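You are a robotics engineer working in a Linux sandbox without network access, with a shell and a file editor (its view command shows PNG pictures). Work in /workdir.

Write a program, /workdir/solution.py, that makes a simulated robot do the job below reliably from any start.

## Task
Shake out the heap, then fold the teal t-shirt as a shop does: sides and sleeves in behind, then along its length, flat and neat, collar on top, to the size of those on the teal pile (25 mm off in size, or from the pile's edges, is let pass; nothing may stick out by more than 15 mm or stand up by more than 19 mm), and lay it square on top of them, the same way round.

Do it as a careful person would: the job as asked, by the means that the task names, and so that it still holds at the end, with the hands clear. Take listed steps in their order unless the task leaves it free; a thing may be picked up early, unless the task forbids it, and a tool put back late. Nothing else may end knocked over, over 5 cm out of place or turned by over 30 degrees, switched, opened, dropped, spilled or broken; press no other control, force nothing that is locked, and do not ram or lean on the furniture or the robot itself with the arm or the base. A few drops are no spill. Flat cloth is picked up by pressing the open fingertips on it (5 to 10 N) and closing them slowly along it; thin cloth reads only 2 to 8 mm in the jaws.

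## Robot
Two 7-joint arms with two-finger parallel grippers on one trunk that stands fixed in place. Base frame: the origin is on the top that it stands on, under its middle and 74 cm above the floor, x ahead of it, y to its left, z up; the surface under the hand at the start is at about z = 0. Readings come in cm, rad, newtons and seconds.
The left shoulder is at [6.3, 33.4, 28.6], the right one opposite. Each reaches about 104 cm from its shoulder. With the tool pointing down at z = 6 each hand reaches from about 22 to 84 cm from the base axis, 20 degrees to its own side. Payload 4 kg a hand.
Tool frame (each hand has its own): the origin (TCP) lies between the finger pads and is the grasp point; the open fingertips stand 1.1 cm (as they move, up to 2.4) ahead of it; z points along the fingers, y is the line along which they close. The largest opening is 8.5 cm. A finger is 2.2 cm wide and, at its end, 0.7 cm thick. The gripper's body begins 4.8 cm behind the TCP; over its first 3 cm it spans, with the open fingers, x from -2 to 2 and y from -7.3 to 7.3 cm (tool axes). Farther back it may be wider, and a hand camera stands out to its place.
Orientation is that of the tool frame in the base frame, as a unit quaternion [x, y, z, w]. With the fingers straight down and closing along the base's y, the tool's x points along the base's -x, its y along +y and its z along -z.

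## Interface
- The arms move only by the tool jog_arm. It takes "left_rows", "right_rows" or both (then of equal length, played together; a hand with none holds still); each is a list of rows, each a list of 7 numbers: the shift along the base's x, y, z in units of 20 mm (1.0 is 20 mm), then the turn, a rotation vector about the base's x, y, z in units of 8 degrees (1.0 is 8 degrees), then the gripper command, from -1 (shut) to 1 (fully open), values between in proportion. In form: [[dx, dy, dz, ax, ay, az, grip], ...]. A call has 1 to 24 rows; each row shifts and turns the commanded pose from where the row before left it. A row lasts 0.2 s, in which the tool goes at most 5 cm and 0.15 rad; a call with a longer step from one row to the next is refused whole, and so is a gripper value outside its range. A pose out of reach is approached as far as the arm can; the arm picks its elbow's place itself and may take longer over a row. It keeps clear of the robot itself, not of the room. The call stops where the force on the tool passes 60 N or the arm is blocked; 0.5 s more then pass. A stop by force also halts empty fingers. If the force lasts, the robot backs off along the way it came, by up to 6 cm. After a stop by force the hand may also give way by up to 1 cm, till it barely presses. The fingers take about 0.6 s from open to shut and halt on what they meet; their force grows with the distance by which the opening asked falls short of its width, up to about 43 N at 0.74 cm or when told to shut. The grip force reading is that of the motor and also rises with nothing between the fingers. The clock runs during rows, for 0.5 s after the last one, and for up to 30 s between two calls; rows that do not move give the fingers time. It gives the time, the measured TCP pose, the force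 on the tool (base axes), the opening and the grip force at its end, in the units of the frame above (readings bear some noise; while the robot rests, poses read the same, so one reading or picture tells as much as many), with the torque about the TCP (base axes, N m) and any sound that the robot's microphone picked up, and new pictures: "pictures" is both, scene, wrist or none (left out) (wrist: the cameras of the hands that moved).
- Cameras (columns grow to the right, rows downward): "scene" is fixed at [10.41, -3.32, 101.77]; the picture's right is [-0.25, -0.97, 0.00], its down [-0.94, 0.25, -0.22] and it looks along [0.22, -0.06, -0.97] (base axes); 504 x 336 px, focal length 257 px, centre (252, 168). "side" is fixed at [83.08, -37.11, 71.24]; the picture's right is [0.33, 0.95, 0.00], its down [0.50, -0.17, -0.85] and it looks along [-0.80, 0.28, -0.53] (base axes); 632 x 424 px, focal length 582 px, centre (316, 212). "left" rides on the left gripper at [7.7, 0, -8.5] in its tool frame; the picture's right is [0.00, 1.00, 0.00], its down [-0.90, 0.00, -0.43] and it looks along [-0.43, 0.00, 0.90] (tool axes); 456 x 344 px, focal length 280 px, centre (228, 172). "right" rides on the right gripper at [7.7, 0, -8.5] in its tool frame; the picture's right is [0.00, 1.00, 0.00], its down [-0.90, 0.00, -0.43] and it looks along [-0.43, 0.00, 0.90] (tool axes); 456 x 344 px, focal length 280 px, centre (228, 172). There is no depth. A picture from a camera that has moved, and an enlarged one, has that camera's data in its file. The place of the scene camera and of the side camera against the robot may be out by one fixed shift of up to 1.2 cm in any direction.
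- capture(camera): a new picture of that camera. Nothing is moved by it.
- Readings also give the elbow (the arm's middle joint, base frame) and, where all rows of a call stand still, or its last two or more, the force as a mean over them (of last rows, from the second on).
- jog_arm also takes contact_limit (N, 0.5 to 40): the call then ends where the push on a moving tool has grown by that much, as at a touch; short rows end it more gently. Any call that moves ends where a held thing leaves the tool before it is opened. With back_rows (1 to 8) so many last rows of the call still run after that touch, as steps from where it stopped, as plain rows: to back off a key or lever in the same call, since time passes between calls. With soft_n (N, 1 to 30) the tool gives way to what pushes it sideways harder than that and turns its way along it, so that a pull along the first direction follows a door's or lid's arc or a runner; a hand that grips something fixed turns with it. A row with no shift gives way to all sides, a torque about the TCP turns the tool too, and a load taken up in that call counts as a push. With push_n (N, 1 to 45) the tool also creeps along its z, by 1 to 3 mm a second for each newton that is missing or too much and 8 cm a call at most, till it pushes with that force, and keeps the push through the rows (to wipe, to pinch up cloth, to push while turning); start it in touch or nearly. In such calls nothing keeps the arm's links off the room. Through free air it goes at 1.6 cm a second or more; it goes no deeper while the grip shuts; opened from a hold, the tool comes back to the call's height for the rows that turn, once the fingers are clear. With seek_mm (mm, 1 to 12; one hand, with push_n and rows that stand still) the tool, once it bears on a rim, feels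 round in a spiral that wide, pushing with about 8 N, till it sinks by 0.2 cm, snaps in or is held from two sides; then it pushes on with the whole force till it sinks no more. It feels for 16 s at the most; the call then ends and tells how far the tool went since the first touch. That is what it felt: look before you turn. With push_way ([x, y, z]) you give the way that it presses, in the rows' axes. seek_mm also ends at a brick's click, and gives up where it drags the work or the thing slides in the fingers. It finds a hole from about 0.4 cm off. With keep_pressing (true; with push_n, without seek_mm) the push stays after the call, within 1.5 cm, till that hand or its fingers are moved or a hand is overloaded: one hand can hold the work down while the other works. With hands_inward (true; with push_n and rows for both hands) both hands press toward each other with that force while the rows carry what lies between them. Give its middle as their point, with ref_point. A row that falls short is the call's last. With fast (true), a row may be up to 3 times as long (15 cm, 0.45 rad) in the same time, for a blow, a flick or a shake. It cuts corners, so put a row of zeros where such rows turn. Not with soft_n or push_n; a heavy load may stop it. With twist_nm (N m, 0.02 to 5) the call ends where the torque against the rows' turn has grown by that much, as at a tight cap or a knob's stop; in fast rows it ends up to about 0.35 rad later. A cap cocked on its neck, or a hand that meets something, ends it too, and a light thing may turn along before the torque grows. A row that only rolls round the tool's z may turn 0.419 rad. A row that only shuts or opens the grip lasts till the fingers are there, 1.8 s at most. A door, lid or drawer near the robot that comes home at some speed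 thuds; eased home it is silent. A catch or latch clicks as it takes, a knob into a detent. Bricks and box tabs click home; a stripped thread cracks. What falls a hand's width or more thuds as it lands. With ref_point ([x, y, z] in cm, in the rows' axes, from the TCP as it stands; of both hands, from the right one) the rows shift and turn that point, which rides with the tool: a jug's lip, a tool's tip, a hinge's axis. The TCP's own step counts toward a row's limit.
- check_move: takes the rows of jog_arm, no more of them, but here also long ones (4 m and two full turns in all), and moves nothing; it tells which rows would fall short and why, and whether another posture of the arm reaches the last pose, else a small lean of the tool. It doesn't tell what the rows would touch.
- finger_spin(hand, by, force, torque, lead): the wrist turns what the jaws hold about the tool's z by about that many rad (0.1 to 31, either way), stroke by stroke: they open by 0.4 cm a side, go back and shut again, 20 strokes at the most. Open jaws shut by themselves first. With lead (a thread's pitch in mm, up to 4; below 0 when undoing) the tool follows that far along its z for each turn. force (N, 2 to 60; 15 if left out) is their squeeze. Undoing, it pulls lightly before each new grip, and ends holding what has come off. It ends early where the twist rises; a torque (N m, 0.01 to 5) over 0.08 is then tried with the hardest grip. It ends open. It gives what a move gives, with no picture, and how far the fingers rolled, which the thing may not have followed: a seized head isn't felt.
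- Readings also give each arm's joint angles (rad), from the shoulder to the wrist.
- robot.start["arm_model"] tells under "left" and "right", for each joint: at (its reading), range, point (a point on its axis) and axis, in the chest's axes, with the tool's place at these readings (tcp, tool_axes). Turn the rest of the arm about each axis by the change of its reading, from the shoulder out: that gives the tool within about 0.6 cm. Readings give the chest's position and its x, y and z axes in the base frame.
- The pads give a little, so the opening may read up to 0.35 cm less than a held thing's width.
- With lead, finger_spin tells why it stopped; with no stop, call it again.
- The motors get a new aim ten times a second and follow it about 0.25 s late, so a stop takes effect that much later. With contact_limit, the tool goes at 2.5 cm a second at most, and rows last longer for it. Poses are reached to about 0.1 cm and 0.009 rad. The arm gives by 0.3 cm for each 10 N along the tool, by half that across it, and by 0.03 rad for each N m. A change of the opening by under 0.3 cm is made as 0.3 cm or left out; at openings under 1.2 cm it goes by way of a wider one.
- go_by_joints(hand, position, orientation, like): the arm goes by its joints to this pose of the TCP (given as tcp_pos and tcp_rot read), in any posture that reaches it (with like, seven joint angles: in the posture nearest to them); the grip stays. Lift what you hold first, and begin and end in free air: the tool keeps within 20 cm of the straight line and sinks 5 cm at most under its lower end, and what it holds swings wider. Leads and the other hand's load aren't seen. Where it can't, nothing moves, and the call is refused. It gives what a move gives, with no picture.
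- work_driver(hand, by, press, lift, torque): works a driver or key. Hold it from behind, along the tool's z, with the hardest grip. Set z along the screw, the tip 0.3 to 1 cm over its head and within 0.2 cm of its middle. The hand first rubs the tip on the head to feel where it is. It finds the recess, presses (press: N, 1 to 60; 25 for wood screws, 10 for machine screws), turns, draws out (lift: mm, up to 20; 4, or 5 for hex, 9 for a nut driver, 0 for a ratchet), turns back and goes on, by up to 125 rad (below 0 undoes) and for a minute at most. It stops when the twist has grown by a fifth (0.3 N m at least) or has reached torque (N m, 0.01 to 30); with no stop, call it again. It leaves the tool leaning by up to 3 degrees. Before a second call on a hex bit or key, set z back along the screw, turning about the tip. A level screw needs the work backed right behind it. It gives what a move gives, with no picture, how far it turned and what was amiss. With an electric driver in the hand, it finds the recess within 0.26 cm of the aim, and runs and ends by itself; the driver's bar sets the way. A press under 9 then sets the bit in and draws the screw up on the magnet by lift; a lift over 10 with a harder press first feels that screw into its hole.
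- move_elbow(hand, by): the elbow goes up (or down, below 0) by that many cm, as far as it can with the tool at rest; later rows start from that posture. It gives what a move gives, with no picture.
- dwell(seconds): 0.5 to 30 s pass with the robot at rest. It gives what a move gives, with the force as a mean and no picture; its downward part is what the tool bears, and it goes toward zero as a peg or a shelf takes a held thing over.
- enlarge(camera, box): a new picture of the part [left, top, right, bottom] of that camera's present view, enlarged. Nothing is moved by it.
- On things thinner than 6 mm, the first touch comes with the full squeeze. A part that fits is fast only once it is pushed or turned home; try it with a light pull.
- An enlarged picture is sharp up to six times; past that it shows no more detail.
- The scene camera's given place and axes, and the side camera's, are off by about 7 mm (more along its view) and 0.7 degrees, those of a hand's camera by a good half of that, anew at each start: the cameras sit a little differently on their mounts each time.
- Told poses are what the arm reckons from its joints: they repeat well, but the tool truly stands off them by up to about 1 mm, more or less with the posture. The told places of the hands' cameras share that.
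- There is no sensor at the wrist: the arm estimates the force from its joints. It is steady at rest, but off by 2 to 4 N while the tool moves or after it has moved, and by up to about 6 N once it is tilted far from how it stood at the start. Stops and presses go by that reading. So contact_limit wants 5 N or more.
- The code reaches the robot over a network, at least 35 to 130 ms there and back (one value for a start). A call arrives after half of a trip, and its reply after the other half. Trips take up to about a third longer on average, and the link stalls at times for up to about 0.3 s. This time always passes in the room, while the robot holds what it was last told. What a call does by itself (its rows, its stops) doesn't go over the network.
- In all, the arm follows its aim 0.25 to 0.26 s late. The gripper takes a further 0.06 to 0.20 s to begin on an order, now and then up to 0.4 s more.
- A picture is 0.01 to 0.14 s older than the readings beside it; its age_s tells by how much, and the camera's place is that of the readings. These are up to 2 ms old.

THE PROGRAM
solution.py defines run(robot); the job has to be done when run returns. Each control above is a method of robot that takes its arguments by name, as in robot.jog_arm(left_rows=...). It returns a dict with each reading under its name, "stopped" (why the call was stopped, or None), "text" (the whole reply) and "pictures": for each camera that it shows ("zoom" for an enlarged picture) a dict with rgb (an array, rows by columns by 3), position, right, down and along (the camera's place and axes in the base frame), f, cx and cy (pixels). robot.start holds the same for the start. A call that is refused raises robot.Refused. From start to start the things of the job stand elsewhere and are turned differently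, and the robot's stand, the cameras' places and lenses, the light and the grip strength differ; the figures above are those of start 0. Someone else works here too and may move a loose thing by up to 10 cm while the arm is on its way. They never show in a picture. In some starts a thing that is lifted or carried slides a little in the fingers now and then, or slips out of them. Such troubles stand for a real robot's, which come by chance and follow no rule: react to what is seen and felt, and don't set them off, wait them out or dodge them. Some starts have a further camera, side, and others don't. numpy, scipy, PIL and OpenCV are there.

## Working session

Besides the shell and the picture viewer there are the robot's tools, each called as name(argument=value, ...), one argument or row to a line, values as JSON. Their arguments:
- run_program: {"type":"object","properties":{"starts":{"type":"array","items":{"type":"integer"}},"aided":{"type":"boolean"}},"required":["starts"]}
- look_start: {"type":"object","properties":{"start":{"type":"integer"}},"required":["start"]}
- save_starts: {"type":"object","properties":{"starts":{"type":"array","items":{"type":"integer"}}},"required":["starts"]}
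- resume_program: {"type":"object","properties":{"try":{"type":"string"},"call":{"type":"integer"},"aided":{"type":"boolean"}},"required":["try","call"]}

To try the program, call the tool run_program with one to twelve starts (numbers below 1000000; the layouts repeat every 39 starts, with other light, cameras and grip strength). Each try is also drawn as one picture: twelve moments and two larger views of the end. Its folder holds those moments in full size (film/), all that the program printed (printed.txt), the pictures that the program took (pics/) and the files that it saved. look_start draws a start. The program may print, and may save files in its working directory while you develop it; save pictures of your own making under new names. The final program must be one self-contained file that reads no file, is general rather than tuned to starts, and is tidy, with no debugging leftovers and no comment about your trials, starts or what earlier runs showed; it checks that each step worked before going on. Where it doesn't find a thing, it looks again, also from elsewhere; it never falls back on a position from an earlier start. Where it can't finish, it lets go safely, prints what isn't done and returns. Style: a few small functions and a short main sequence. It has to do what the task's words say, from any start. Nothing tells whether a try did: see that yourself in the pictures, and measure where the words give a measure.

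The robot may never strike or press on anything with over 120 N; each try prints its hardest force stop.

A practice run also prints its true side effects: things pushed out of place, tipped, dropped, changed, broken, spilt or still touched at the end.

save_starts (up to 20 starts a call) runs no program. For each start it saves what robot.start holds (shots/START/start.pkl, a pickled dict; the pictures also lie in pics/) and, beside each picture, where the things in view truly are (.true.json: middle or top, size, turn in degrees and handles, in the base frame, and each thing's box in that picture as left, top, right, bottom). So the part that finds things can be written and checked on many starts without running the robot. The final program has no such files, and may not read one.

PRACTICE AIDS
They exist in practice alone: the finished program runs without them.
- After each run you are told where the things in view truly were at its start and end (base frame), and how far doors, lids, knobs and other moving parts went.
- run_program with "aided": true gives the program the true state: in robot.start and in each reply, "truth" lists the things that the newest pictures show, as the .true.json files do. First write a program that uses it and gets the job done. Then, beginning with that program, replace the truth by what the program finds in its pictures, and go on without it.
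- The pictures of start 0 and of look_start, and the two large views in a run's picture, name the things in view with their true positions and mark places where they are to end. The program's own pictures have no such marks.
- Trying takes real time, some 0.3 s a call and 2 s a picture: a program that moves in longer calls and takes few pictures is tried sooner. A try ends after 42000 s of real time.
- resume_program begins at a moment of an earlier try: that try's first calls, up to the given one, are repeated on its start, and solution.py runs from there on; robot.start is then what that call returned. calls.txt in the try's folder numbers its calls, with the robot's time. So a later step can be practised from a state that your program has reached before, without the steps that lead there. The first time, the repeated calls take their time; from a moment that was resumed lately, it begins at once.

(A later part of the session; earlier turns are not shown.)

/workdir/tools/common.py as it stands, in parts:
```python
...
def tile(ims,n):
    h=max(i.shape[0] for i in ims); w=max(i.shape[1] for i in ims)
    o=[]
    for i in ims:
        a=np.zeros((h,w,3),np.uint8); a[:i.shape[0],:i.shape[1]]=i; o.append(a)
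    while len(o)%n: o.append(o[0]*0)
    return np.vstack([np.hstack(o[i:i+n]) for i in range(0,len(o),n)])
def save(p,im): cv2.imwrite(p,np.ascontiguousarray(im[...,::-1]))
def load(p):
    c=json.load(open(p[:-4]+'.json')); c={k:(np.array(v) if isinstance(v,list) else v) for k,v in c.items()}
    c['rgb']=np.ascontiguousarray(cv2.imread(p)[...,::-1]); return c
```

View /workdir/runs/004_start0/film.png

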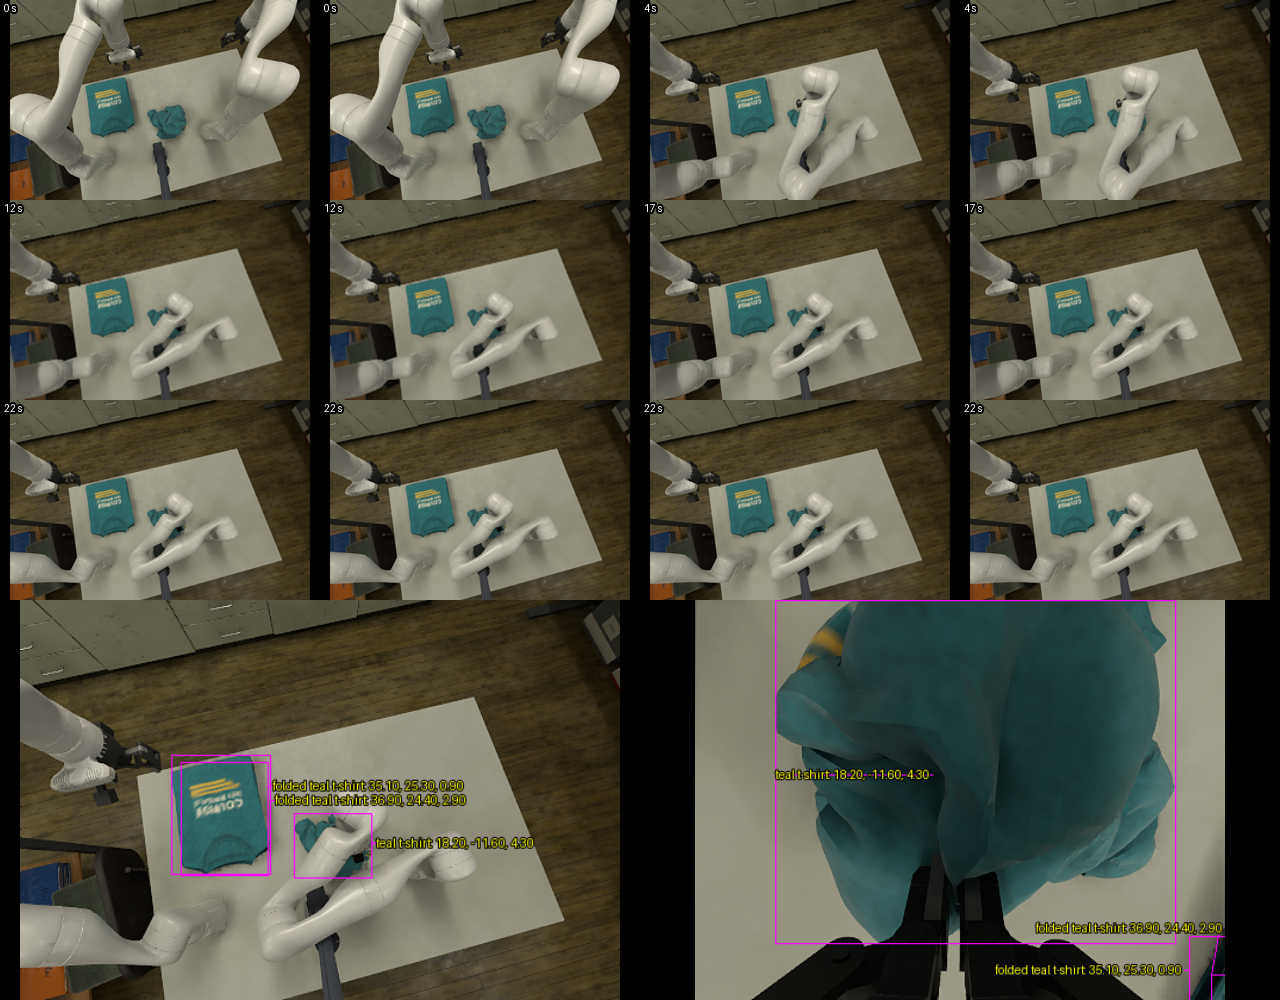

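```bash
cd /workdir; which gcc g++ cc clang tcc rustc go; python3 -c "import numba" ; python3 -c "import mujoco"; python3 -c "import skimage"; python3 -c "import matplotlib"; python3 -V; lscpu | head -20
python3 - <<'E'
import json,numpy as np
for s in range(39):
    t=json.load(open(f'shots/{s}/pics/000_scene.true.json'))['things'][0]
    c=np.array(t['centre'][:2]); o=np.array(t['own_corners'])[:,:2]-c; n=np.array(t['neck'][:2])-c
    a=np.arctan2(o[2,1],o[2,0]); R=np.array([[np.cos(a),np.sin(a)],[-np.sin(a),np.cos(a)]])
    print(s,round(np.degrees(a)),(o@R.T).round(1).tolist(),(R@n).round(1))
E
```

```text
Python 3.13.15
0 49 [[5.7, -7.5], [-2.2, -0.0], [15.2, -0.0], [-1.4, -8.9]] [-3.2 11.1]
1 60 [[5.7, -7.6], [-2.2, -0.1], [15.1, -0.0], [-1.5, -9.0]] [-3.2 11.1]
2 57 [[5.7, -7.5], [-2.2, -0.1], [15.2, -0.0], [-1.5, -9.0]] [-3.2 11. ]
3 60 [[5.7, -7.5], [-2.1, -0.1], [15.2, -0.0], [-1.5, -9.0]] [-3.  11.1]
4 42 [[5.6, -7.5], [-2.2, -0.1], [15.1, -0.0], [-1.5, -8.9]] [-3.2 11.1]
5 65 [[5.7, -7.5], [-2.2, -0.2], [15.1, 0.0], [-1.5, -9.0]] [-3.2 11.1]
6 52 [[5.6, -7.5], [-2.2, -0.1], [15.1, -0.0], [-1.5, -9.0]] [-3.3 11. ]
7 59 [[5.7, -7.5], [-2.2, -0.0], [15.2, -0.0], [-1.5, -9.0]] [-3.1 11.2]
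8 147 [[5.8, -7.5], [-2.1, -0.1], [15.0, 0.0], [-1.2, -9.0]] [-3.2 10.9]
9 51 [[5.8, -7.6], [-2.2, -0.2], [15.2, 0.0], [-1.4, -9.0]] [-3.3 11. ]
10 65 [[5.8, -7.5], [-2.2, -0.0], [15.2, -0.0], [-1.4, -9.0]] [-3.2 11.1]
11 147 [[5.7, -7.5], [-2.1, -0.2], [14.8, -0.0], [-1.3, -9.0]] [-3.3 10.9]
12 59 [[5.7, -7.6], [-2.2, -0.2], [15.1, 0.0], [-1.5, -9.0]] [-3.2 11. ]
13 -33 [[5.8, -7.5], [-2.1, -0.1], [15.0, 0.0], [-1.2, -9.0]] [-3.2 10.9]
14 -33 [[5.7, -7.4], [-2.1, -0.0], [14.8, 0.0], [-1.3, -8.9]] [-3.2 11. ]
15 63 [[5.8, -7.5], [-2.1, -0.2], [15.2, -0.0], [-1.4, -9.1]] [-3.2 11. ]
16 54 [[5.5, -7.6], [-2.3, -0.1], [15.1, -0.0], [-1.5, -8.9]] [-3.1 11.1]
17 55 [[5.7, -7.6], [-2.2, -0.1], [15.2, -0.0], [-1.5, -9.0]] [-3.2 11.1]
18 43 [[5.7, -7.5], [-2.2, -0.1], [15.2, -0.0], [-1.5, -9.0]] [-3.2 11.1]
19 41 [[5.7, -7.6], [-2.1, -0.1], [15.2, 0.0], [-1.4, -9.0]] [-3.1 11.1]
20 40 [[5.7, -7.5], [-2.2, -0.1], [15.2, 0.0], [-1.4, -9.0]] [-3.2 11.1]
21 43 [[5.7, -7.6], [-2.2, -0.2], [15.1, 0.0], [-1.4, -9.0]] [-3.1 11.1]
22 71 [[5.6, -7.6], [-2.2, -0.1], [15.1, 0.0], [-1.5, -9.0]] [-3.1 11.1]
23 39 [[5.8, -7.5], [-2.2, -0.2], [15.1, -0.0], [-1.4, -9.0]] [-3.2 11. ]
24 57 [[5.7, -7.5], [-2.2, -0.1], [15.2, 0.0], [-1.5, -9.0]] [-3.1 11.1]
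25 -33 [[5.7, -7.4], [-2.1, -0.0], [14.8, 0.0], [-1.3, -8.9]] [-3.2 11. ]
26 49 [[5.7, -7.5], [-2.2, -0.1], [15.2, 0.0], [-1.5, -8.9]] [-3.1 11.1]
27 53 [[5.7, -7.6], [-2.2, -0.1], [15.2, 0.0], [-1.4, -9.0]] [-3.2 11. ]
28 44 [[5.7, -7.5], [-2.3, -0.0], [15.1, 0.0], [-1.5, -8.9]] [-3.2 11.1]
29 39 [[5.7, -7.6], [-2.2, -0.2], [15.1, 0.0], [-1.4, -9.0]] [-3.2 11. ]
30 67 [[5.7, -7.5], [-2.2, -0.2], [15.2, 0.0], [-1.5, -9.0]] [-3.2 11. ]
31 50 [[5.6, -7.6], [-2.2, -0.0], [15.2, 0.0], [-1.5, -9.0]] [-3.1 11.1]
32 54 [[5.6, -7.5], [-2.3, -0.1], [15.1, -0.0], [-1.5, -8.9]] [-3.1 11.1]
33 47 [[5.7, -7.4], [-2.3, -0.1], [15.1, -0.0], [-1.5, -8.9]] [-3.2 11.1]
34 48 [[5.7, -7.5], [-2.2, -0.1], [15.1, -0.0], [-1.4, -9.0]] [-3.2 11. ]
35 74 [[5.7, -7.6], [-2.3, -0.1], [15.2, -0.0], [-1.5, -9.0]] [-3.2 11. ]
36 48 [[5.7, -7.6], [-2.2, -0.1], [15.1, -0.0], [-1.4, -9.0]] [-3.2 11. ]
37 77 [[5.7, -7.5], [-2.1, -0.1], [15.2, 0.0], [-1.3, -9.0]] [-3.2 11.1]
38 63 [[5.7, -7.5], [-2.2, -0.1], [15.3, 0.0], [-1.4, -9.0]] [-3.2 11.1]which: no gcc in (/usr/local/sbin:/usr/local/bin:/usr/sbin:/usr/bin:/sbin:/bin)
which: no g++ in (/usr/local/sbin:/usr/local/bin:/usr/sbin:/usr/bin:/sbin:/bin)
which: no cc in (/usr/local/sbin:/usr/local/bin:/usr/sbin:/usr/bin:/sbin:/bin)
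which: no clang in (/usr/local/sbin:/usr/local/bin:/usr/sbin:/usr/bin:/sbin:/bin)
which: no tcc in (/usr/local/sbin:/usr/local/bin:/usr/sbin:/usr/bin:/sbin:/bin)
which: no rustc in (/usr/local/sbin:/usr/local/bin:/usr/sbin:/usr/bin:/sbin:/bin)
which: no go in (/usr/local/sbin:/usr/local/bin:/usr/sbin:/usr/bin:/sbin:/bin)
Traceback (most recent call last):
  File "<string>", line 1, in <module>
    import numba
ModuleNotFoundError: No module named 'numba'
Traceback (most recent call last):
  File "<string>", line 1, in <module>
    import skimage
ModuleNotFoundError: No module named 'skimage'
Traceback (most recent call last):
  File "<string>", line 1, in <module>
    import matplotlib
ModuleNotFoundError: No module named 'matplotlib'
bash: lscpu: command not found
```

View /workdir/runs/004_start0/pics/002_right.png

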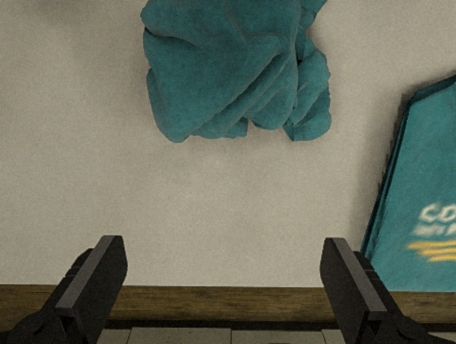

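```bash
cd /workdir; cat > tools/k0.py <<'E'
import pickle, numpy as np
from scipy.spatial.transform import Rotation as Rot
np.set_printoptions(precision=3,suppress=True)
for s in (0,5):
  d=pickle.load(open(f'shots/{s}/start.pkl','rb'))
  for h in ('left','right'):
    m=d['arm_model'][h]
    P=np.array(m['point']);A=np.array(m['axis']);tcp=np.array(m['tcp']);T=np.array(m['tool_axes'])
    for i in range(7):
        R=Rot.from_rotvec(-A[i]*m['at'][i]).as_matrix(); p=P[i].copy()
        P[i+1:]=(P[i+1:]-p)@R.T+p; A[i+1:]=A[i+1:]@R.T; tcp=R@(tcp-p)+p; T=T@R.T
    print(h); print(np.hstack([P,A])); print(tcp); print(T)
E
python3 tools/k0.py
```

```text
left
[[  6.     33.    -12.83    0.      0.     -1.   ]
 [  6.001  33.533   0.      0.      1.      0.   ]
 [  6.004  34.179  21.04    0.      0.      1.   ]
 [  6.004  33.544  42.076   0.      1.     -0.   ]
 [  5.997  32.895  62.919   0.      0.      1.   ]
 [  6.     32.884  73.514   0.      1.     -0.   ]
 [  5.997  32.869  90.264  -0.      0.      1.   ]]
[  5.989  32.866 104.464]
[[-1. -0. -0.]
 [ 0. -1.  0.]
 [-0.  0.  1.]]
right
[[  6.    -33.    -12.83    0.      0.      1.   ]
 [  5.999 -33.537  -0.      0.      1.      0.   ]
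 [  5.998 -34.173  21.046   0.      0.     -1.   ]
 [  5.996 -33.531  42.079   0.      1.     -0.   ]
 [  5.99  -32.898  62.925   0.     -0.     -1.   ]
 [  5.988 -32.874  73.52    0.      1.     -0.   ]
 [  5.987 -32.862  90.27    0.     -0.     -1.   ]]
[  5.98  -32.862 104.47 ]
[[-1. -0. -0.]
 [ 0. -1.  0.]
 [-0.  0.  1.]]
left
[[  6.     33.    -12.83    0.      0.     -1.   ]
 [  6.005  33.534  -0.     -0.      1.      0.   ]
 [  6.005  34.176  21.037   0.     -0.      1.   ]
 [  5.997  33.545  42.076  -0.      1.     -0.   ]
 [  5.991  32.903  62.917   0.      0.      1.   ]
 [  5.991  32.885  73.517   0.      1.      0.   ]
 [  5.997  32.867  90.267  -0.      0.      1.   ]]
[  5.998  32.868 104.467]
[[-1.  0. -0.]
 [-0. -1.  0.]
 [-0.  0.  1.]]
right
[[  6.    -33.    -12.83    0.      0.      1.   ]
 [  6.002 -33.535   0.      0.      1.      0.   ]
 [  6.002 -34.172  21.046  -0.     -0.     -1.   ]
 [  5.996 -33.537  42.073   0.      1.     -0.   ]
 [  5.996 -32.902  62.924  -0.      0.     -1.   ]
 [  5.995 -32.876  73.515   0.      1.     -0.   ]
 [  5.996 -32.865  90.255  -0.     -0.     -1.   ]]
[  5.998 -32.861 104.465]
[[-1.  0.  0.]
 [-0. -1.  0.]
 [ 0.  0.  1.]]
```

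```bash
cd /workdir; cat > src/base.py <<'E'
import time
import numpy as np, cv2
from scipy.spatial.transform import Rotation as Rot, Slerp

HANDS = ("left", "right")
SIDE = {"left": 1, "right": -1}
LIM = np.array([3.05, 2.19, 3.05, 2.53, 3.05, 2.04, 3.05])

def unit(v):
    v = np.asarray(v, float)
    return v / (np.linalg.norm(v) + 1e-12)

def tool(z, y):
    z = unit(z); y = np.asarray(y, float); y = unit(y - z * (y @ z))
    return Rot.from_matrix(np.column_stack([np.cross(y, z), y, z]))

def toolx(z, x):
    return tool(z, np.cross(z, x))

def hd(deg):
    a = np.radians(deg); return np.array([np.cos(a), np.sin(a), 0])

def down(cam=0.0):
    """fingers down, camera on the side of heading cam"""
    return toolx([0, 0, -1], hd(cam))

def rz(a): return np.array([[np.cos(a), -np.sin(a), 0], [np.sin(a), np.cos(a), 0], [0, 0, 1]])
def ry(a): return np.array([[np.cos(a), 0, np.sin(a)], [0, 1, 0], [-np.sin(a), 0, np.cos(a)]])

def posture(h, p, R):
    s = SIDE[h]; M = R.as_matrix()
    w = np.asarray(p, float) - 30.95 * M[:, 2] - [6, 33 * s, 28.57]
    d = np.linalg.norm(w); a, b = 42.08, 31.44
    az = np.arctan2(w[1], w[0])
    q4 = np.pi - np.arccos(np.clip((a * a + b * b - d * d) / (2 * a * b), -1, 1))
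    q2 = np.arccos(w[2] / d) - np.arccos(np.clip((a * a + d * d - b * b) / (2 * a * d), -1, 1))
    N = (rz(az) @ ry(q2 + q4)).T @ M @ rz(np.pi)
    q6 = np.arccos(np.clip(N[2, 2], -1, 1)); q5 = np.arctan2(N[1, 2], N[0, 2]); q7 = np.arctan2(N[2, 1], -N[2, 0])
    if abs(q5) > 2.2:
        q6 = -q6; q5 -= np.pi * np.sign(q5); q7 -= np.pi * np.sign(q7)
    return np.array([-s * az, q2, 0, q4, s * q5, q6, s * q7])

def margin(h, p, R):
    q = posture(h, p, R)
    return min((LIM - abs(q)).min(), q[3] - 0.3)

def gw(w): return float(np.clip(w / 4.25 - 1, -1, 1))

class Bot:
    def __init__(s, robot):
        s.r = robot; s.s = robot.start; s.t0 = time.time(); s.truth = None
        s.grip = {h: (-1.0 if s.s[h + "_grasp_force"] > 10 or s.s[h + "_width"] < 1.2 else gw(s.s[h + "_width"])) for h in HANDS}
        s.note(s.s)
    def note(s, r):
        for t in r.get("truth", []) or []:
            if t["name"] == "teal t-shirt": s.truth = t
    def pos(s, h): return np.array(s.s[h + "_tcp_pos"], float)
    def rot(s, h): return Rot.from_quat(s.s[h + "_tcp_rot"])
    def log(s, tag):
        r = s.s
        print(f"[{tag}] t={r['t']} real={time.time()-s.t0:.0f} stop={r['stopped']}")
        for h in HANDS:
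            print("   ", h, r[h + "_tcp_pos"], "F", r[h + "_force"], "w", r[h + "_width"], r[h + "_grasp_force"], np.round(r[h + "_joint angles"],2).tolist())
    def tr(s):
        t = s.truth
        if t: print("    T", t["own_corners"], "neck", t["neck"], "open", t["lies_open"], "top", t["top_z"], {k:v for k,v in t.items() if k not in ("own_corners","neck","lies_open","top_z","name","box","corners","centre")})
    def go(s, h, p, R):
        s.s = s.r.go_by_joints(hand=h, position=list(map(float, p)), orientation=R.as_quat().tolist(), like=posture(h, p, R).tolist())
        s.note(s.s)
    def jog(s, rows, **kw):
        s.s = s.r.jog_arm(**{h + "_rows": [list(map(float, x)) for x in v] for h, v in rows.items()}, **kw)
        for h, v in rows.items(): s.grip[h] = v[-1][6]
        s.note(s.s)
        return s.s
    def path(s, *legs, step=4.5, turn=0.14, **kw):
        """legs: dicts hand -> (p, R, grip), optional 'n' rows"""
        hands = [h for h in HANDS if any(h in l for l in legs)]
        cur = {h: (s.pos(h), s.rot(h), s.grip[h]) for h in hands}; rows = {h: [] for h in hands}
        for l in legs:
            n = l.get("n", 1); d = {}
            for h in hands:
                g = list(l.get(h, ())) + [None] * 3
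                p, R, w = [c if x is None else x for x, c in zip(g, cur[h])]
                p = np.asarray(p, float); dp = p - cur[h][0]; dr = (R * cur[h][1].inv()).as_rotvec()
                d[h] = (dp, dr, cur[h][2], w); cur[h] = (p, R, w)
                n = max(n, int(np.ceil(np.linalg.norm(dp) / l.get("step", step))), int(np.ceil(np.linalg.norm(dr) / l.get("turn", turn))))
            for h, (dp, dr, w0, w1) in d.items():
                rows[h] += [[*(dp / n / 2), *(np.degrees(dr) / n / 8), w0 + (w1 - w0) * (i + 1) / n] for i in range(n)]
        N = len(rows[hands[0]])
        for i in range(0, N, 24):
            s.jog({h: rows[h][i:i + 24] for h in hands}, **kw)
            if s.s["stopped"]: break
        return s.s
    def cap(s, c):
        r = s.r.capture(camera=c); s.note(r)
        return r["pictures"][c]
    def zoom(s, c, box):
        r = s.r.enlarge(camera=c, box=[int(x) for x in box]); s.note(r)
        return r["pictures"]["zoom"]

def look(h, eye, at, up=(0, 0, 1)):
    """TCP pose that puts the hand camera at eye, looking at a point"""
    al = unit(np.asarray(at, float) - eye); dn = -np.asarray(up, float); dn = unit(dn - al * (dn @ al))
    C = np.column_stack([np.cross(dn, al), dn, al])
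    T = np.column_stack([[0, 1, 0], [-0.9023, 0, -0.4311], [-0.4311, 0, 0.9023]])
    R = Rot.from_matrix(C @ T.T)
    return np.asarray(eye, float) - R.apply([7.7, 0, -8.5]), R
E
cat > tools/t1.py <<'E'
exec(open('src/base.py').read())
np.set_printoptions(precision=2,suppress=True)
print(posture('left',[43.41,15.15,35.92],down(180)), posture('right',[43.07,-16.12,31.69],down(180)))
print(posture('left',[40,-20,95],toolx([0.5,-0.8,0.1],[0,0,1])))
print(posture('left',[40,-20,60],toolx([0.35,-0.55,-0.7],[0,0,1])))
for eye,at,up in [([35,-80,50],[40,-20,45],[0,0,1]),([25,-75,50],[40,-20,45],[0,0,-1]),([20,-60,50],[45,-5,45],[0,0,1]),([15,-50,50],[55,0,45],[0,0,1]),([15,-50,50],[55,0,45],[1,-1,0]),([45,-25,65],[40,-25,0],[1,0,0]),([45,-25,75],[40,-25,0],[1,0,0])]:
    p,R=look('right',eye,at,up); print(p,posture('right',p,R),margin('right',p,R))
E
python3 tools/t1.py
```

```text
[0.45 0.24 0.   1.41 0.   1.49 2.7 ] [ 0.43  0.24  0.    1.55 -0.    1.35  2.71]
[ 0.99  0.24  0.    0.54 -0.04  0.68  0.03]
[ 1.    0.34  0.    0.76 -0.    1.3   0.01]
[ 35.89 -69.36  45.82] [-1.17  1.26  0.    0.53 -1.94  2.66  1.34] -0.6172179480782503
[ 27.96 -64.16  52.31] [-1.31  0.75  0.    0.55 -0.98  2.6  -1.2 ] -0.5587455866312698
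[ 24.42 -50.28  45.82] [-1.42  0.69  0.    1.87 -0.83  2.39  2.69] -0.3482370197132445
[ 21.68 -41.64  45.87] [-1.65  0.54  0.    2.29 -0.7   2.19  2.93] -0.14800389009980108
[ 19.28 -39.39  49.17] [-2.2  -0.01  0.    2.24 -0.67  2.28  1.08] -0.24158513481540966
[ 40.88 -25.    54.3 ] [ 0.33 -0.09  0.    1.24  0.12  1.63 -0.3 ] 0.4057335312191068
[ 40.99 -25.    64.25] [ 0.33  0.07  0.    0.71  0.13  2.   -0.25] 0.03784075957000699
```

```bash
cd /workdir; cat > src/e2.py <<'E'
def tipz(w): return 1.1 + 1.3 * np.sqrt(max(0, 1 - (w / 8.5) ** 2))

def run(robot):
    b = Bot(robot); b.log("start"); b.tr()
    t = b.truth; c = np.array(t["centre"]); S = np.array(t["own_corners"][2])
    mode = {26.4: 0, 31.6: 1, 28.5: 2}[t["centre"][0]]
    if mode == 1: S = np.array(t["neck"])
    d = unit((S - c) * [1, 1, 0]); P = (S - 2.0 * d) * [1, 1, 0]
    a = np.degrees(np.arctan2(d[1], d[0]))
    cam = a - 90 if mode == 2 else a
    while cam > 30: cam -= 180
    b.go("right", *look("right", [25, -55, 70], [50, -15, 40]))
    b.go("left", P + [0, 0, 25], down(cam)); b.log("over"); b.cap("left")
    w = 6.0
    b.path({"left": (P + [0, 0, 7], None, gw(w))}); b.log("near")
    b.path({"left": (P + [0, 0, 1.0],)}, contact_limit=6); b.log("touch")
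    b.jog({"left": [[0, 0, 0, 0, 0, 0, g] for g in np.linspace(gw(w), -1, 7)[1:]]}, push_n=7); b.log("shut"); b.cap("left")
    b.path({"left": (P + [0, 0, 30],)}, {"left": ([40, -15, 60], toolx([0.35, -0.5, -0.75], [0, 0, 1]))}); b.log("lift"); b.cap("right")
    b.path({"left": ([45, -15, 98], toolx([0.6, -0.7, 0.3], [0, 0, 1]))}); b.log("lift2")
    b.cap("scene"); b.cap("side"); b.cap("right"); b.log("end"); b.tr()
E
cat src/base.py src/e2.py > solution.py
```

```text
(no output)
```

run_program(
  starts=[1,16,30],
  aided=true,
)

```text
start 1: the program ran to its end; ended at 25 s after 13 calls; force stops 0; side effects: run shirt is still touched; picture: runs/005_start1/film.png
truly, at the start (base frame, cm): teal t-shirt middle [26.4, -3.8, 4.4], its own corners (two of the hem, then the upper outer ends) [[35.8, -2.7, 0.4], [25.4, -5.8, 0.2], [34.0, 9.3, 1.2], [33.4, -9.6, 0.1]], the middle of its top edge [15.2, -1.0, 0.4], 12% lying open; folded teal t-shirt middle [50.3, 30.3, 2.9], turned 89.0 degrees; folded teal t-shirt middle [48.6, 31.2, 0.9], turned 86.0 degrees
truly, at the end (base frame, cm): teal t-shirt middle [47.4, -18.5, 59.7], its own corners (two of the hem, then the upper outer ends) [[52.3, -13.5, 24.9], [41.8, -19.9, 47.2], [45.3, -15.7, 96.9], [39.5, -21.6, 32.3]], the middle of its top edge [49.7, -10.6, 64.0], 7% lying open
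[start] t=0.0 real=0 stop=None
    left [43.41, 15.15, 35.92] F [0.0, 0.0, 0.0] w 8.52 0.0 [0.09, 0.28, -0.48, 1.4, 0.13, 1.5, 2.57]
    right [43.07, -16.12, 31.69] F [0.0, 0.0, 0.0] w 8.52 0.1 [-0.13, 0.33, -0.76, 1.53, 0.23, 1.38, 2.49]
    T [[35.8, -2.7, 0.4], [25.4, -5.8, 0.2], [34.0, 9.3, 1.2], [33.4, -9.6, 0.1]] neck [15.2, -1.0, 0.4] open 0.12 top 14.5 {}
[over] t=10.0 real=8 stop=None
    left [32.94, 7.58, 24.96] F [-0.8, -1.5, -1.4] w 8.52 0.1 [0.71, 0.22, -0.05, 1.81, 0.01, 1.12, 1.33]
    right [29.01, -48.64, 61.3] F [2.0, -0.6, -2.3] w 8.52 0.1 [-2.09, 0.44, -1.06, 1.42, -1.02, 2.05, 1.71]
[near] t=11.4 real=9 stop=None
    left [33.06, 7.61, 7.05] F [-1.7, -1.1, -0.5] w 6.04 0.1 [0.73, 0.53, -0.03, 2.08, 0.03, 0.55, 1.32]
    right [29.01, -48.64, 61.3] F [2.1, -0.6, -2.3] w 8.52 0.0 [-2.09, 0.44, -1.06, 1.42, -1.02, 2.05, 1.71]
[touch] t=14.3 real=53 stop=stopped in row 2 (left hand): the force on the tool changed by as much as was asked; the commanded pose now lies on the row's line, as far along as the tool got
    left [33.04, 7.51, 2.33] F [-1.5, -1.2, 1.2] w 6.09 0.5 [0.73, 0.64, -0.03, 2.1, 0.04, 0.4, 1.31]
    right [29.01, -48.64, 61.3] F [2.1, -0.6, -2.3] w 8.52 0.1 [-2.09, 0.44, -1.06, 1.42, -1.02, 2.05, 1.71]
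[shut] t=17.9 real=144 stop=None
    left [33.01, 7.48, 2.83] F [-0.8, -0.5, 5.7] w 0.36 23.2 [0.73, 0.63, -0.03, 2.11, 0.04, 0.4, 1.3]
    right [29.01, -48.64, 61.3] F [2.0, -0.6, -2.3] w 8.52 0.1 [-2.09, 0.44, -1.06, 1.42, -1.02, 2.05, 1.71]
[lift] t=22.1 real=254 stop=None
    left [40.01, -14.98, 59.71] F [0.2, -1.0, -1.2] w 0.36 22.7 [0.96, 0.28, 0.03, 0.81, -0.03, 1.38, 0.03]
    right [29.01, -48.64, 61.3] F [2.0, -0.6, -2.3] w 8.52 0.0 [-2.09, 0.44, -1.06, 1.42, -1.02, 2.05, 1.71]
[lift2] t=24.8 real=312 stop=None
    left [44.88, -15.03, 97.93] F [0.6, 0.0, -3.1] w 0.36 22.7 [0.95, 0.16, 0.05, 0.79, 0.13, 0.3, -0.12]
    right [29.02, -48.63, 61.3] F [1.9, -0.7, -2.3] w 8.52 0.0 [-2.09, 0.44, -1.06, 1.42, -1.02, 2.05, 1.71]
[end] t=24.8 real=317 stop=None
    left [44.88, -15.03, 97.93] F [0.6, 0.0, -3.1] w 0.36 22.7 [0.95, 0.16, 0.05, 0.79, 0.13, 0.3, -0.12]
    right [29.02, -48.63, 61.3] F [1.9, -0.7, -2.3] w 8.52 0.0 [-2.09, 0.44, -1.06, 1.42, -1.02, 2.05, 1.71]
    T [[52.1, -13.3, 24.9], [41.8, -19.8, 47.2], [45.3, -15.7, 96.9], [39.5, -21.4, 32.3]] neck [49.7, -10.6, 64.0] open 0.07 top 100.1 {}

start 16: the program ran to its end; ended at 28 s after 13 calls; force stops 0; side effects: run shirt is still touched; picture: runs/005_start16/film.png
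truly, at the start (base frame, cm): teal t-shirt middle [31.6, -6.3, 4.4], its own corners (two of the hem, then the upper outer ends) [[41.0, -6.3, 0.3], [30.3, -8.2, 0.2], [40.5, 5.9, 1.2], [37.9, -12.8, 0.1]], the middle of its top edge [20.8, -2.3, 0.4], 12% lying open; folded teal t-shirt middle [52.2, 29.5, 2.9], turned 91.0 degrees; folded teal t-shirt middle [50.4, 30.1, 0.9], turned 89.0 degrees
truly, at the end (base frame, cm): teal t-shirt middle [48.9, -18.5, 81.8], its own corners (two of the hem, then the upper outer ends) [[45.7, -21.3, 46.0], [57.4, -19.6, 52.9], [52.5, -15.0, 84.2], [54.8, -15.2, 77.7]], the middle of its top edge [48.6, -18.1, 96.4], 7% lying open
[start] t=0.0 real=0 stop=None
    left [40.93, 20.89, 31.68] F [0.0, 0.0, 0.0] w 8.53 0.2 [-0.62, 0.5, -1.46, 1.63, 0.5, 1.47, 2.26]
    right [48.79, -24.1, 27.54] F [0.0, 0.0, 0.0] w 8.53 0.1 [-0.45, 0.54, -1.05, 1.53, 0.47, 1.35, 2.5]
    T [[41.0, -6.3, 0.3], [30.3, -8.2, 0.2], [40.5, 5.9, 1.2], [37.9, -12.8, 0.1]] neck [20.8, -2.3, 0.4] open 0.12 top 14.5 {}
[over] t=14.5 real=12 stop=None
    left [22.66, -2.98, 25.04] F [0.6, 0.9, -0.4] w 8.53 0.0 [1.11, 0.27, -0.03, 1.73, 0.01, 1.14, -0.79]
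    right [28.97, -48.63, 61.3] F [2.2, -1.5, -3.6] w 8.53 0.1 [-2.09, 0.44, -1.06, 1.41, -1.02, 2.05, 1.71]
[near] t=16.4 real=35 stop=None
    left [22.69, -2.95, 6.92] F [0.3, 1.1, 0.3] w 6.01 0.2 [1.11, 0.56, -0.03, 2.0, 0.03, 0.58, -0.8]
    right [28.97, -48.62, 61.3] F [2.1, -1.5, -3.6] w 8.53 0.0 [-2.09, 0.44, -1.06, 1.41, -1.02, 2.05, 1.71]
[touch] t=19.1 real=108 stop=stopped in row 2 (left hand): the force on the tool changed by as much as was asked; the commanded pose now lies on the row's line, as far along as the tool got
    left [22.67, -3.04, 2.59] F [0.5, 0.0, 4.0] w 6.05 0.7 [1.12, 0.66, -0.02, 2.03, 0.03, 0.45, -0.81]
    right [28.97, -48.63, 61.3] F [2.1, -1.5, -3.6] w 8.53 0.1 [-2.09, 0.44, -1.06, 1.41, -1.02, 2.05, 1.71]
[shut] t=21.7 real=201 stop=None
    left [22.72, -3.2, 3.2] F [0.1, -0.5, 8.2] w 0.88 25.9 [1.11, 0.65, -0.03, 2.02, 0.03, 0.47, -0.8]
    right [28.96, -48.63, 61.31] F [2.1, -1.4, -3.6] w 8.53 0.0 [-2.09, 0.44, -1.06, 1.41, -1.02, 2.05, 1.71]
[lift] t=25.5 real=317 stop=None
    left [39.88, -14.75, 59.64] F [-0.2, 0.6, -0.3] w 0.76 22.5 [0.9, 0.28, -0.1, 0.81, 0.05, 1.38, -0.02]
    right [28.98, -48.62, 61.3] F [2.1, -1.5, -3.7] w 8.53 0.0 [-2.09, 0.44, -1.06, 1.41, -1.02, 2.05, 1.71]
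[lift2] t=28.2 real=392 stop=None
    left [44.98, -15.02, 98.0] F [-0.6, 1.9, 0.4] w 0.76 22.8 [0.86, 0.16, -0.06, 0.79, 0.17, 0.3, -0.13]
    right [28.97, -48.63, 61.3] F [2.1, -1.4, -3.6] w 8.53 0.1 [-2.09, 0.44, -1.06, 1.41, -1.02, 2.05, 1.71]
[end] t=28.2 real=399 stop=None
    left [44.98, -15.02, 98.0] F [-0.6, 1.9, 0.4] w 0.76 22.8 [0.86, 0.16, -0.06, 0.79, 0.17, 0.3, -0.13]
    right [28.97, -48.63, 61.3] F [2.1, -1.4, -3.6] w 8.53 0.1 [-2.09, 0.44, -1.06, 1.41, -1.02, 2.05, 1.71]
    T [[45.9, -21.4, 46.1], [57.4, -19.6, 52.9], [52.4, -15.0, 84.2], [54.8, -15.3, 77.7]] neck [48.6, -18.1, 96.5] open 0.07 top 102.9 {}

start 30: the program ran to its end; ended at 29 s after 13 calls; force stops 0; side effects: run shirt is still touched; picture: runs/005_start30/film.png
truly, at the start (base frame, cm): teal t-shirt middle [28.5, -6.2, 4.4], its own corners (two of the hem, then the upper outer ends) [[37.6, -3.8, 0.4], [27.8, -8.3, 0.2], [34.3, 7.8, 1.2], [36.2, -11.0, 0.1]], the middle of its top edge [17.1, -4.9, 0.4], 12% lying open; folded teal t-shirt middle [48.3, 29.9, 2.9], turned 81.0 degrees; folded teal t-shirt middle [46.9, 31.1, 0.9], turned 79.0 degrees
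truly, at the end (base frame, cm): teal t-shirt middle [47.1, -17.3, 59.5], its own corners (two of the hem, then the upper outer ends) [[44.1, -22.8, 25.8], [49.6, -10.8, 48.5], [46.2, -16.0, 98.3], [45.2, -9.5, 30.6]], the middle of its top edge [52.5, -22.3, 62.0], 7% lying open
[start] t=0.0 real=0 stop=None
    left [44.05, 13.21, 30.89] F [0.0, 0.0, 0.0] w 8.52 0.0 [0.05, 0.36, -0.61, 1.48, 0.21, 1.36, 2.47]
    right [41.05, -20.75, 36.58] F [0.0, 0.0, 0.0] w 8.52 0.1 [-0.51, 0.3, -1.13, 1.5, 0.27, 1.52, 2.52]
    T [[37.6, -3.8, 0.4], [27.8, -8.3, 0.2], [34.3, 7.8, 1.2], [36.2, -11.0, 0.1]] neck [17.1, -4.9, 0.4] open 0.12 top 14.5 {}
[over] t=13.8 real=11 stop=None
    left [33.53, 5.97, 25.0] F [2.7, -0.2, 0.2] w 8.52 0.0 [0.77, 0.24, -0.0, 1.77, 0.0, 1.13, -0.38]
    right [28.97, -48.6, 61.3] F [5.1, 0.5, -3.3] w 8.52 0.0 [-2.1, 0.45, -1.08, 1.41, -1.01, 2.04, 1.7]
[near] t=15.4 real=19 stop=None
    left [33.53, 5.94, 7.02] F [1.8, -1.2, -0.3] w 6.0 0.1 [0.76, 0.55, -0.02, 2.03, 0.01, 0.56, -0.39]
    right [28.97, -48.6, 61.3] F [5.2, 0.5, -3.3] w 8.52 0.1 [-2.1, 0.45, -1.08, 1.41, -1.01, 2.04, 1.7]
[touch] t=18.2 real=83 stop=stopped in row 2 (left hand): the force on the tool changed by as much as was asked; the commanded pose now lies on the row's line, as far along as the tool got
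    left [33.58, 5.96, 2.49] F [1.8, 1.4, 2.8] w 6.0 0.4 [0.76, 0.65, -0.02, 2.06, 0.01, 0.43, -0.39]
    right [28.97, -48.6, 61.31] F [5.1, 0.4, -3.2] w 8.52 0.0 [-2.1, 0.45, -1.08, 1.41, -1.01, 2.04, 1.7]
[shut] t=21.8 real=186 stop=None
    left [33.61, 5.81, 2.94] F [1.9, -0.5, 7.6] w 0.48 37.9 [0.76, 0.64, -0.02, 2.06, 0.01, 0.44, -0.39]
    right [28.96, -48.6, 61.31] F [5.2, 0.3, -3.2] w 8.52 0.0 [-2.1, 0.45, -1.08, 1.41, -1.01, 2.04, 1.7]
[lift] t=26.4 real=302 stop=None
    left [39.93, -14.79, 59.71] F [2.5, -0.6, -2.0] w 0.48 37.6 [0.85, 0.28, -0.18, 0.81, 0.08, 1.37, -0.04]
    right [28.96, -48.61, 61.3] F [5.1, 0.4, -3.2] w 8.52 0.1 [-2.1, 0.45, -1.08, 1.41, -1.01, 2.04, 1.7]
[lift2] t=28.9 real=345 stop=None
    left [45.07, -15.02, 97.93] F [4.3, -0.7, -1.5] w 0.48 38.0 [0.83, 0.17, -0.12, 0.78, 0.24, 0.32, -0.17]
    right [28.97, -48.59, 61.3] F [5.0, 0.5, -3.1] w 8.52 0.1 [-2.1, 0.45, -1.08, 1.41, -1.01, 2.04, 1.7]
[end] t=28.9 real=353 stop=None
    left [45.07, -15.02, 97.93] F [4.3, -0.7, -1.5] w 0.48 38.0 [0.83, 0.17, -0.12, 0.78, 0.24, 0.32, -0.17]
    right [28.97, -48.59, 61.3] F [5.0, 0.5, -3.1] w 8.52 0.1 [-2.1, 0.45, -1.08, 1.41, -1.01, 2.04, 1.7]
    T [[44.0, -22.6, 25.9], [49.8, -10.9, 48.5], [46.1, -16.0, 98.3], [45.4, -9.3, 30.7]] neck [52.3, -22.5, 62.1] open 0.07 top 100.5 {}
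```

```bash
cd /workdir; ls runs; for d in runs/005*; do cat $d/printed.txt; done
```

```text
002_start1
004_start0
005_start1
005_start16
005_start30
[start] t=0.0 real=0 stop=None
    left [43.41, 15.15, 35.92] F [0.0, 0.0, 0.0] w 8.52 0.0 [0.09, 0.28, -0.48, 1.4, 0.13, 1.5, 2.57]
    right [43.07, -16.12, 31.69] F [0.0, 0.0, 0.0] w 8.52 0.1 [-0.13, 0.33, -0.76, 1.53, 0.23, 1.38, 2.49]
    T [[35.8, -2.7, 0.4], [25.4, -5.8, 0.2], [34.0, 9.3, 1.2], [33.4, -9.6, 0.1]] neck [15.2, -1.0, 0.4] open 0.12 top 14.5 {}
[over] t=10.0 real=8 stop=None
    left [32.94, 7.58, 24.96] F [-0.8, -1.5, -1.4] w 8.52 0.1 [0.71, 0.22, -0.05, 1.81, 0.01, 1.12, 1.33]
    right [29.01, -48.64, 61.3] F [2.0, -0.6, -2.3] w 8.52 0.1 [-2.09, 0.44, -1.06, 1.42, -1.02, 2.05, 1.71]
[near] t=11.4 real=9 stop=None
    left [33.06, 7.61, 7.05] F [-1.7, -1.1, -0.5] w 6.04 0.1 [0.73, 0.53, -0.03, 2.08, 0.03, 0.55, 1.32]
    right [29.01, -48.64, 61.3] F [2.1, -0.6, -2.3] w 8.52 0.0 [-2.09, 0.44, -1.06, 1.42, -1.02, 2.05, 1.71]
[touch] t=14.3 real=53 stop=stopped in row 2 (left hand): the force on the tool changed by as much as was asked; the commanded pose now lies on the row's line, as far along as the tool got
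    left [33.04, 7.51, 2.33] F [-1.5, -1.2, 1.2] w 6.09 0.5 [0.73, 0.64, -0.03, 2.1, 0.04, 0.4, 1.31]
    right [29.01, -48.64, 61.3] F [2.1, -0.6, -2.3] w 8.52 0.1 [-2.09, 0.44, -1.06, 1.42, -1.02, 2.05, 1.71]
[shut] t=17.9 real=144 stop=None
    left [33.01, 7.48, 2.83] F [-0.8, -0.5, 5.7] w 0.36 23.2 [0.73, 0.63, -0.03, 2.11, 0.04, 0.4, 1.3]
    right [29.01, -48.64, 61.3] F [2.0, -0.6, -2.3] w 8.52 0.1 [-2.09, 0.44, -1.06, 1.42, -1.02, 2.05, 1.71]
[lift] t=22.1 real=254 stop=None
    left [40.01, -14.98, 59.71] F [0.2, -1.0, -1.2] w 0.36 22.7 [0.96, 0.28, 0.03, 0.81, -0.03, 1.38, 0.03]
    right [29.01, -48.64, 61.3] F [2.0, -0.6, -2.3] w 8.52 0.0 [-2.09, 0.44, -1.06, 1.42, -1.02, 2.05, 1.71]
[lift2] t=24.8 real=312 stop=None
    left [44.88, -15.03, 97.93] F [0.6, 0.0, -3.1] w 0.36 22.7 [0.95, 0.16, 0.05, 0.79, 0.13, 0.3, -0.12]
    right [29.02, -48.63, 61.3] F [1.9, -0.7, -2.3] w 8.52 0.0 [-2.09, 0.44, -1.06, 1.42, -1.02, 2.05, 1.71]
[end] t=24.8 real=317 stop=None
    left [44.88, -15.03, 97.93] F [0.6, 0.0, -3.1] w 0.36 22.7 [0.95, 0.16, 0.05, 0.79, 0.13, 0.3, -0.12]
    right [29.02, -48.63, 61.3] F [1.9, -0.7, -2.3] w 8.52 0.0 [-2.09, 0.44, -1.06, 1.42, -1.02, 2.05, 1.71]
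    T [[52.1, -13.3, 24.9], [41.8, -19.8, 47.2], [45.3, -15.7, 96.9], [39.5, -21.4, 32.3]] neck [49.7, -10.6, 64.0] open 0.07 top 100.1 {}
[start] t=0.0 real=0 stop=None
    left [40.93, 20.89, 31.68] F [0.0, 0.0, 0.0] w 8.53 0.2 [-0.62, 0.5, -1.46, 1.63, 0.5, 1.47, 2.26]
    right [48.79, -24.1, 27.54] F [0.0, 0.0, 0.0] w 8.53 0.1 [-0.45, 0.54, -1.05, 1.53, 0.47, 1.35, 2.5]
    T [[41.0, -6.3, 0.3], [30.3, -8.2, 0.2], [40.5, 5.9, 1.2], [37.9, -12.8, 0.1]] neck [20.8, -2.3, 0.4] open 0.12 top 14.5 {}
[over] t=14.5 real=12 stop=None
    left [22.66, -2.98, 25.04] F [0.6, 0.9, -0.4] w 8.53 0.0 [1.11, 0.27, -0.03, 1.73, 0.01, 1.14, -0.79]
    right [28.97, -48.63, 61.3] F [2.2, -1.5, -3.6] w 8.53 0.1 [-2.09, 0.44, -1.06, 1.41, -1.02, 2.05, 1.71]
[near] t=16.4 real=35 stop=None
    left [22.69, -2.95, 6.92] F [0.3, 1.1, 0.3] w 6.01 0.2 [1.11, 0.56, -0.03, 2.0, 0.03, 0.58, -0.8]
    right [28.97, -48.62, 61.3] F [2.1, -1.5, -3.6] w 8.53 0.0 [-2.09, 0.44, -1.06, 1.41, -1.02, 2.05, 1.71]
[touch] t=19.1 real=108 stop=stopped in row 2 (left hand): the force on the tool changed by as much as was asked; the commanded pose now lies on the row's line, as far along as the tool got
    left [22.67, -3.04, 2.59] F [0.5, 0.0, 4.0] w 6.05 0.7 [1.12, 0.66, -0.02, 2.03, 0.03, 0.45, -0.81]
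    right [28.97, -48.63, 61.3] F [2.1, -1.5, -3.6] w 8.53 0.1 [-2.09, 0.44, -1.06, 1.41, -1.02, 2.05, 1.71]
[shut] t=21.7 real=201 stop=None
    left [22.72, -3.2, 3.2] F [0.1, -0.5, 8.2] w 0.88 25.9 [1.11, 0.65, -0.03, 2.02, 0.03, 0.47, -0.8]
    right [28.96, -48.63, 61.31] F [2.1, -1.4, -3.6] w 8.53 0.0 [-2.09, 0.44, -1.06, 1.41, -1.02, 2.05, 1.71]
[lift] t=25.5 real=317 stop=None
    left [39.88, -14.75, 59.64] F [-0.2, 0.6, -0.3] w 0.76 22.5 [0.9, 0.28, -0.1, 0.81, 0.05, 1.38, -0.02]
    right [28.98, -48.62, 61.3] F [2.1, -1.5, -3.7] w 8.53 0.0 [-2.09, 0.44, -1.06, 1.41, -1.02, 2.05, 1.71]
[lift2] t=28.2 real=392 stop=None
    left [44.98, -15.02, 98.0] F [-0.6, 1.9, 0.4] w 0.76 22.8 [0.86, 0.16, -0.06, 0.79, 0.17, 0.3, -0.13]
    right [28.97, -48.63, 61.3] F [2.1, -1.4, -3.6] w 8.53 0.1 [-2.09, 0.44, -1.06, 1.41, -1.02, 2.05, 1.71]
[end] t=28.2 real=399 stop=None
    left [44.98, -15.02, 98.0] F [-0.6, 1.9, 0.4] w 0.76 22.8 [0.86, 0.16, -0.06, 0.79, 0.17, 0.3, -0.13]
    right [28.97, -48.63, 61.3] F [2.1, -1.4, -3.6] w 8.53 0.1 [-2.09, 0.44, -1.06, 1.41, -1.02, 2.05, 1.71]
    T [[45.9, -21.4, 46.1], [57.4, -19.6, 52.9], [52.4, -15.0, 84.2], [54.8, -15.3, 77.7]] neck [48.6, -18.1, 96.5] open 0.07 top 102.9 {}
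[start] t=0.0 real=0 stop=None
    left [44.05, 13.21, 30.89] F [0.0, 0.0, 0.0] w 8.52 0.0 [0.05, 0.36, -0.61, 1.48, 0.21, 1.36, 2.47]
    right [41.05, -20.75, 36.58] F [0.0, 0.0, 0.0] w 8.52 0.1 [-0.51, 0.3, -1.13, 1.5, 0.27, 1.52, 2.52]
    T [[37.6, -3.8, 0.4], [27.8, -8.3, 0.2], [34.3, 7.8, 1.2], [36.2, -11.0, 0.1]] neck [17.1, -4.9, 0.4] open 0.12 top 14.5 {}
[over] t=13.8 real=11 stop=None
    left [33.53, 5.97, 25.0] F [2.7, -0.2, 0.2] w 8.52 0.0 [0.77, 0.24, -0.0, 1.77, 0.0, 1.13, -0.38]
    right [28.97, -48.6, 61.3] F [5.1, 0.5, -3.3] w 8.52 0.0 [-2.1, 0.45, -1.08, 1.41, -1.01, 2.04, 1.7]
[near] t=15.4 real=19 stop=None
    left [33.53, 5.94, 7.02] F [1.8, -1.2, -0.3] w 6.0 0.1 [0.76, 0.55, -0.02, 2.03, 0.01, 0.56, -0.39]
    right [28.97, -48.6, 61.3] F [5.2, 0.5, -3.3] w 8.52 0.1 [-2.1, 0.45, -1.08, 1.41, -1.01, 2.04, 1.7]
[touch] t=18.2 real=83 stop=stopped in row 2 (left hand): the force on the tool changed by as much as was asked; the commanded pose now lies on the row's line, as far along as the tool got
    left [33.58, 5.96, 2.49] F [1.8, 1.4, 2.8] w 6.0 0.4 [0.76, 0.65, -0.02, 2.06, 0.01, 0.43, -0.39]
    right [28.97, -48.6, 61.31] F [5.1, 0.4, -3.2] w 8.52 0.0 [-2.1, 0.45, -1.08, 1.41, -1.01, 2.04, 1.7]
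[shut] t=21.8 real=186 stop=None
    left [33.61, 5.81, 2.94] F [1.9, -0.5, 7.6] w 0.48 37.9 [0.76, 0.64, -0.02, 2.06, 0.01, 0.44, -0.39]
    right [28.96, -48.6, 61.31] F [5.2, 0.3, -3.2] w 8.52 0.0 [-2.1, 0.45, -1.08, 1.41, -1.01, 2.04, 1.7]
[lift] t=26.4 real=302 stop=None
    left [39.93, -14.79, 59.71] F [2.5, -0.6, -2.0] w 0.48 37.6 [0.85, 0.28, -0.18, 0.81, 0.08, 1.37, -0.04]
    right [28.96, -48.61, 61.3] F [5.1, 0.4, -3.2] w 8.52 0.1 [-2.1, 0.45, -1.08, 1.41, -1.01, 2.04, 1.7]
[lift2] t=28.9 real=345 stop=None
    left [45.07, -15.02, 97.93] F [4.3, -0.7, -1.5] w 0.48 38.0 [0.83, 0.17, -0.12, 0.78, 0.24, 0.32, -0.17]
    right [28.97, -48.59, 61.3] F [5.0, 0.5, -3.1] w 8.52 0.1 [-2.1, 0.45, -1.08, 1.41, -1.01, 2.04, 1.7]
[end] t=28.9 real=353 stop=None
    left [45.07, -15.02, 97.93] F [4.3, -0.7, -1.5] w 0.48 38.0 [0.83, 0.17, -0.12, 0.78, 0.24, 0.32, -0.17]
    right [28.97, -48.59, 61.3] F [5.0, 0.5, -3.1] w 8.52 0.1 [-2.1, 0.45, -1.08, 1.41, -1.01, 2.04, 1.7]
    T [[44.0, -22.6, 25.9], [49.8, -10.9, 48.5], [46.1, -16.0, 98.3], [45.4, -9.3, 30.7]] neck [52.3, -22.5, 62.1] open 0.07 top 100.5 {}
```

```bash
cd /workdir; cat > tools/pics.py <<'E'
import sys,glob; sys.path.insert(0,'tools')
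from common import *
import os
# usage: pics.py out ncol scale pattern...
out,n,sc=sys.argv[1],int(sys.argv[2]),float(sys.argv[3])
ims=[]
for pat in sys.argv[4:]:
    for f in sorted(glob.glob(pat)):
        im=cv2.imread(f)[...,::-1]
        k=sc*456/im.shape[1]
        if im.shape[0]*k>sc*460: k=sc*460/im.shape[0]
        im=np.ascontiguousarray(cv2.resize(im,None,fx=k,fy=k,interpolation=cv2.INTER_AREA))
        parts=f.split('/'); cv2.putText(im,parts[1].split('start')[-1]+' '+os.path.basename(f)[:-4],(3,12),0,0.42,(255,255,0),1)
        ims.append(im)
save(out,tile(ims,n))
E
ls runs/005_start1/pics | grep png | tr '\n' ' '; python3 tools/pics.py view/a.png 4 0.85 'runs/005_start*/pics/00[1-9]*.png' 'runs/005_start*/pics/01*.png'
```

```text
000_left.png 000_right.png 000_scene.png 000_side.png 004_left.png 010_left.png 012_right.png 015_scene.png 016_side.png 017_right.png 
```

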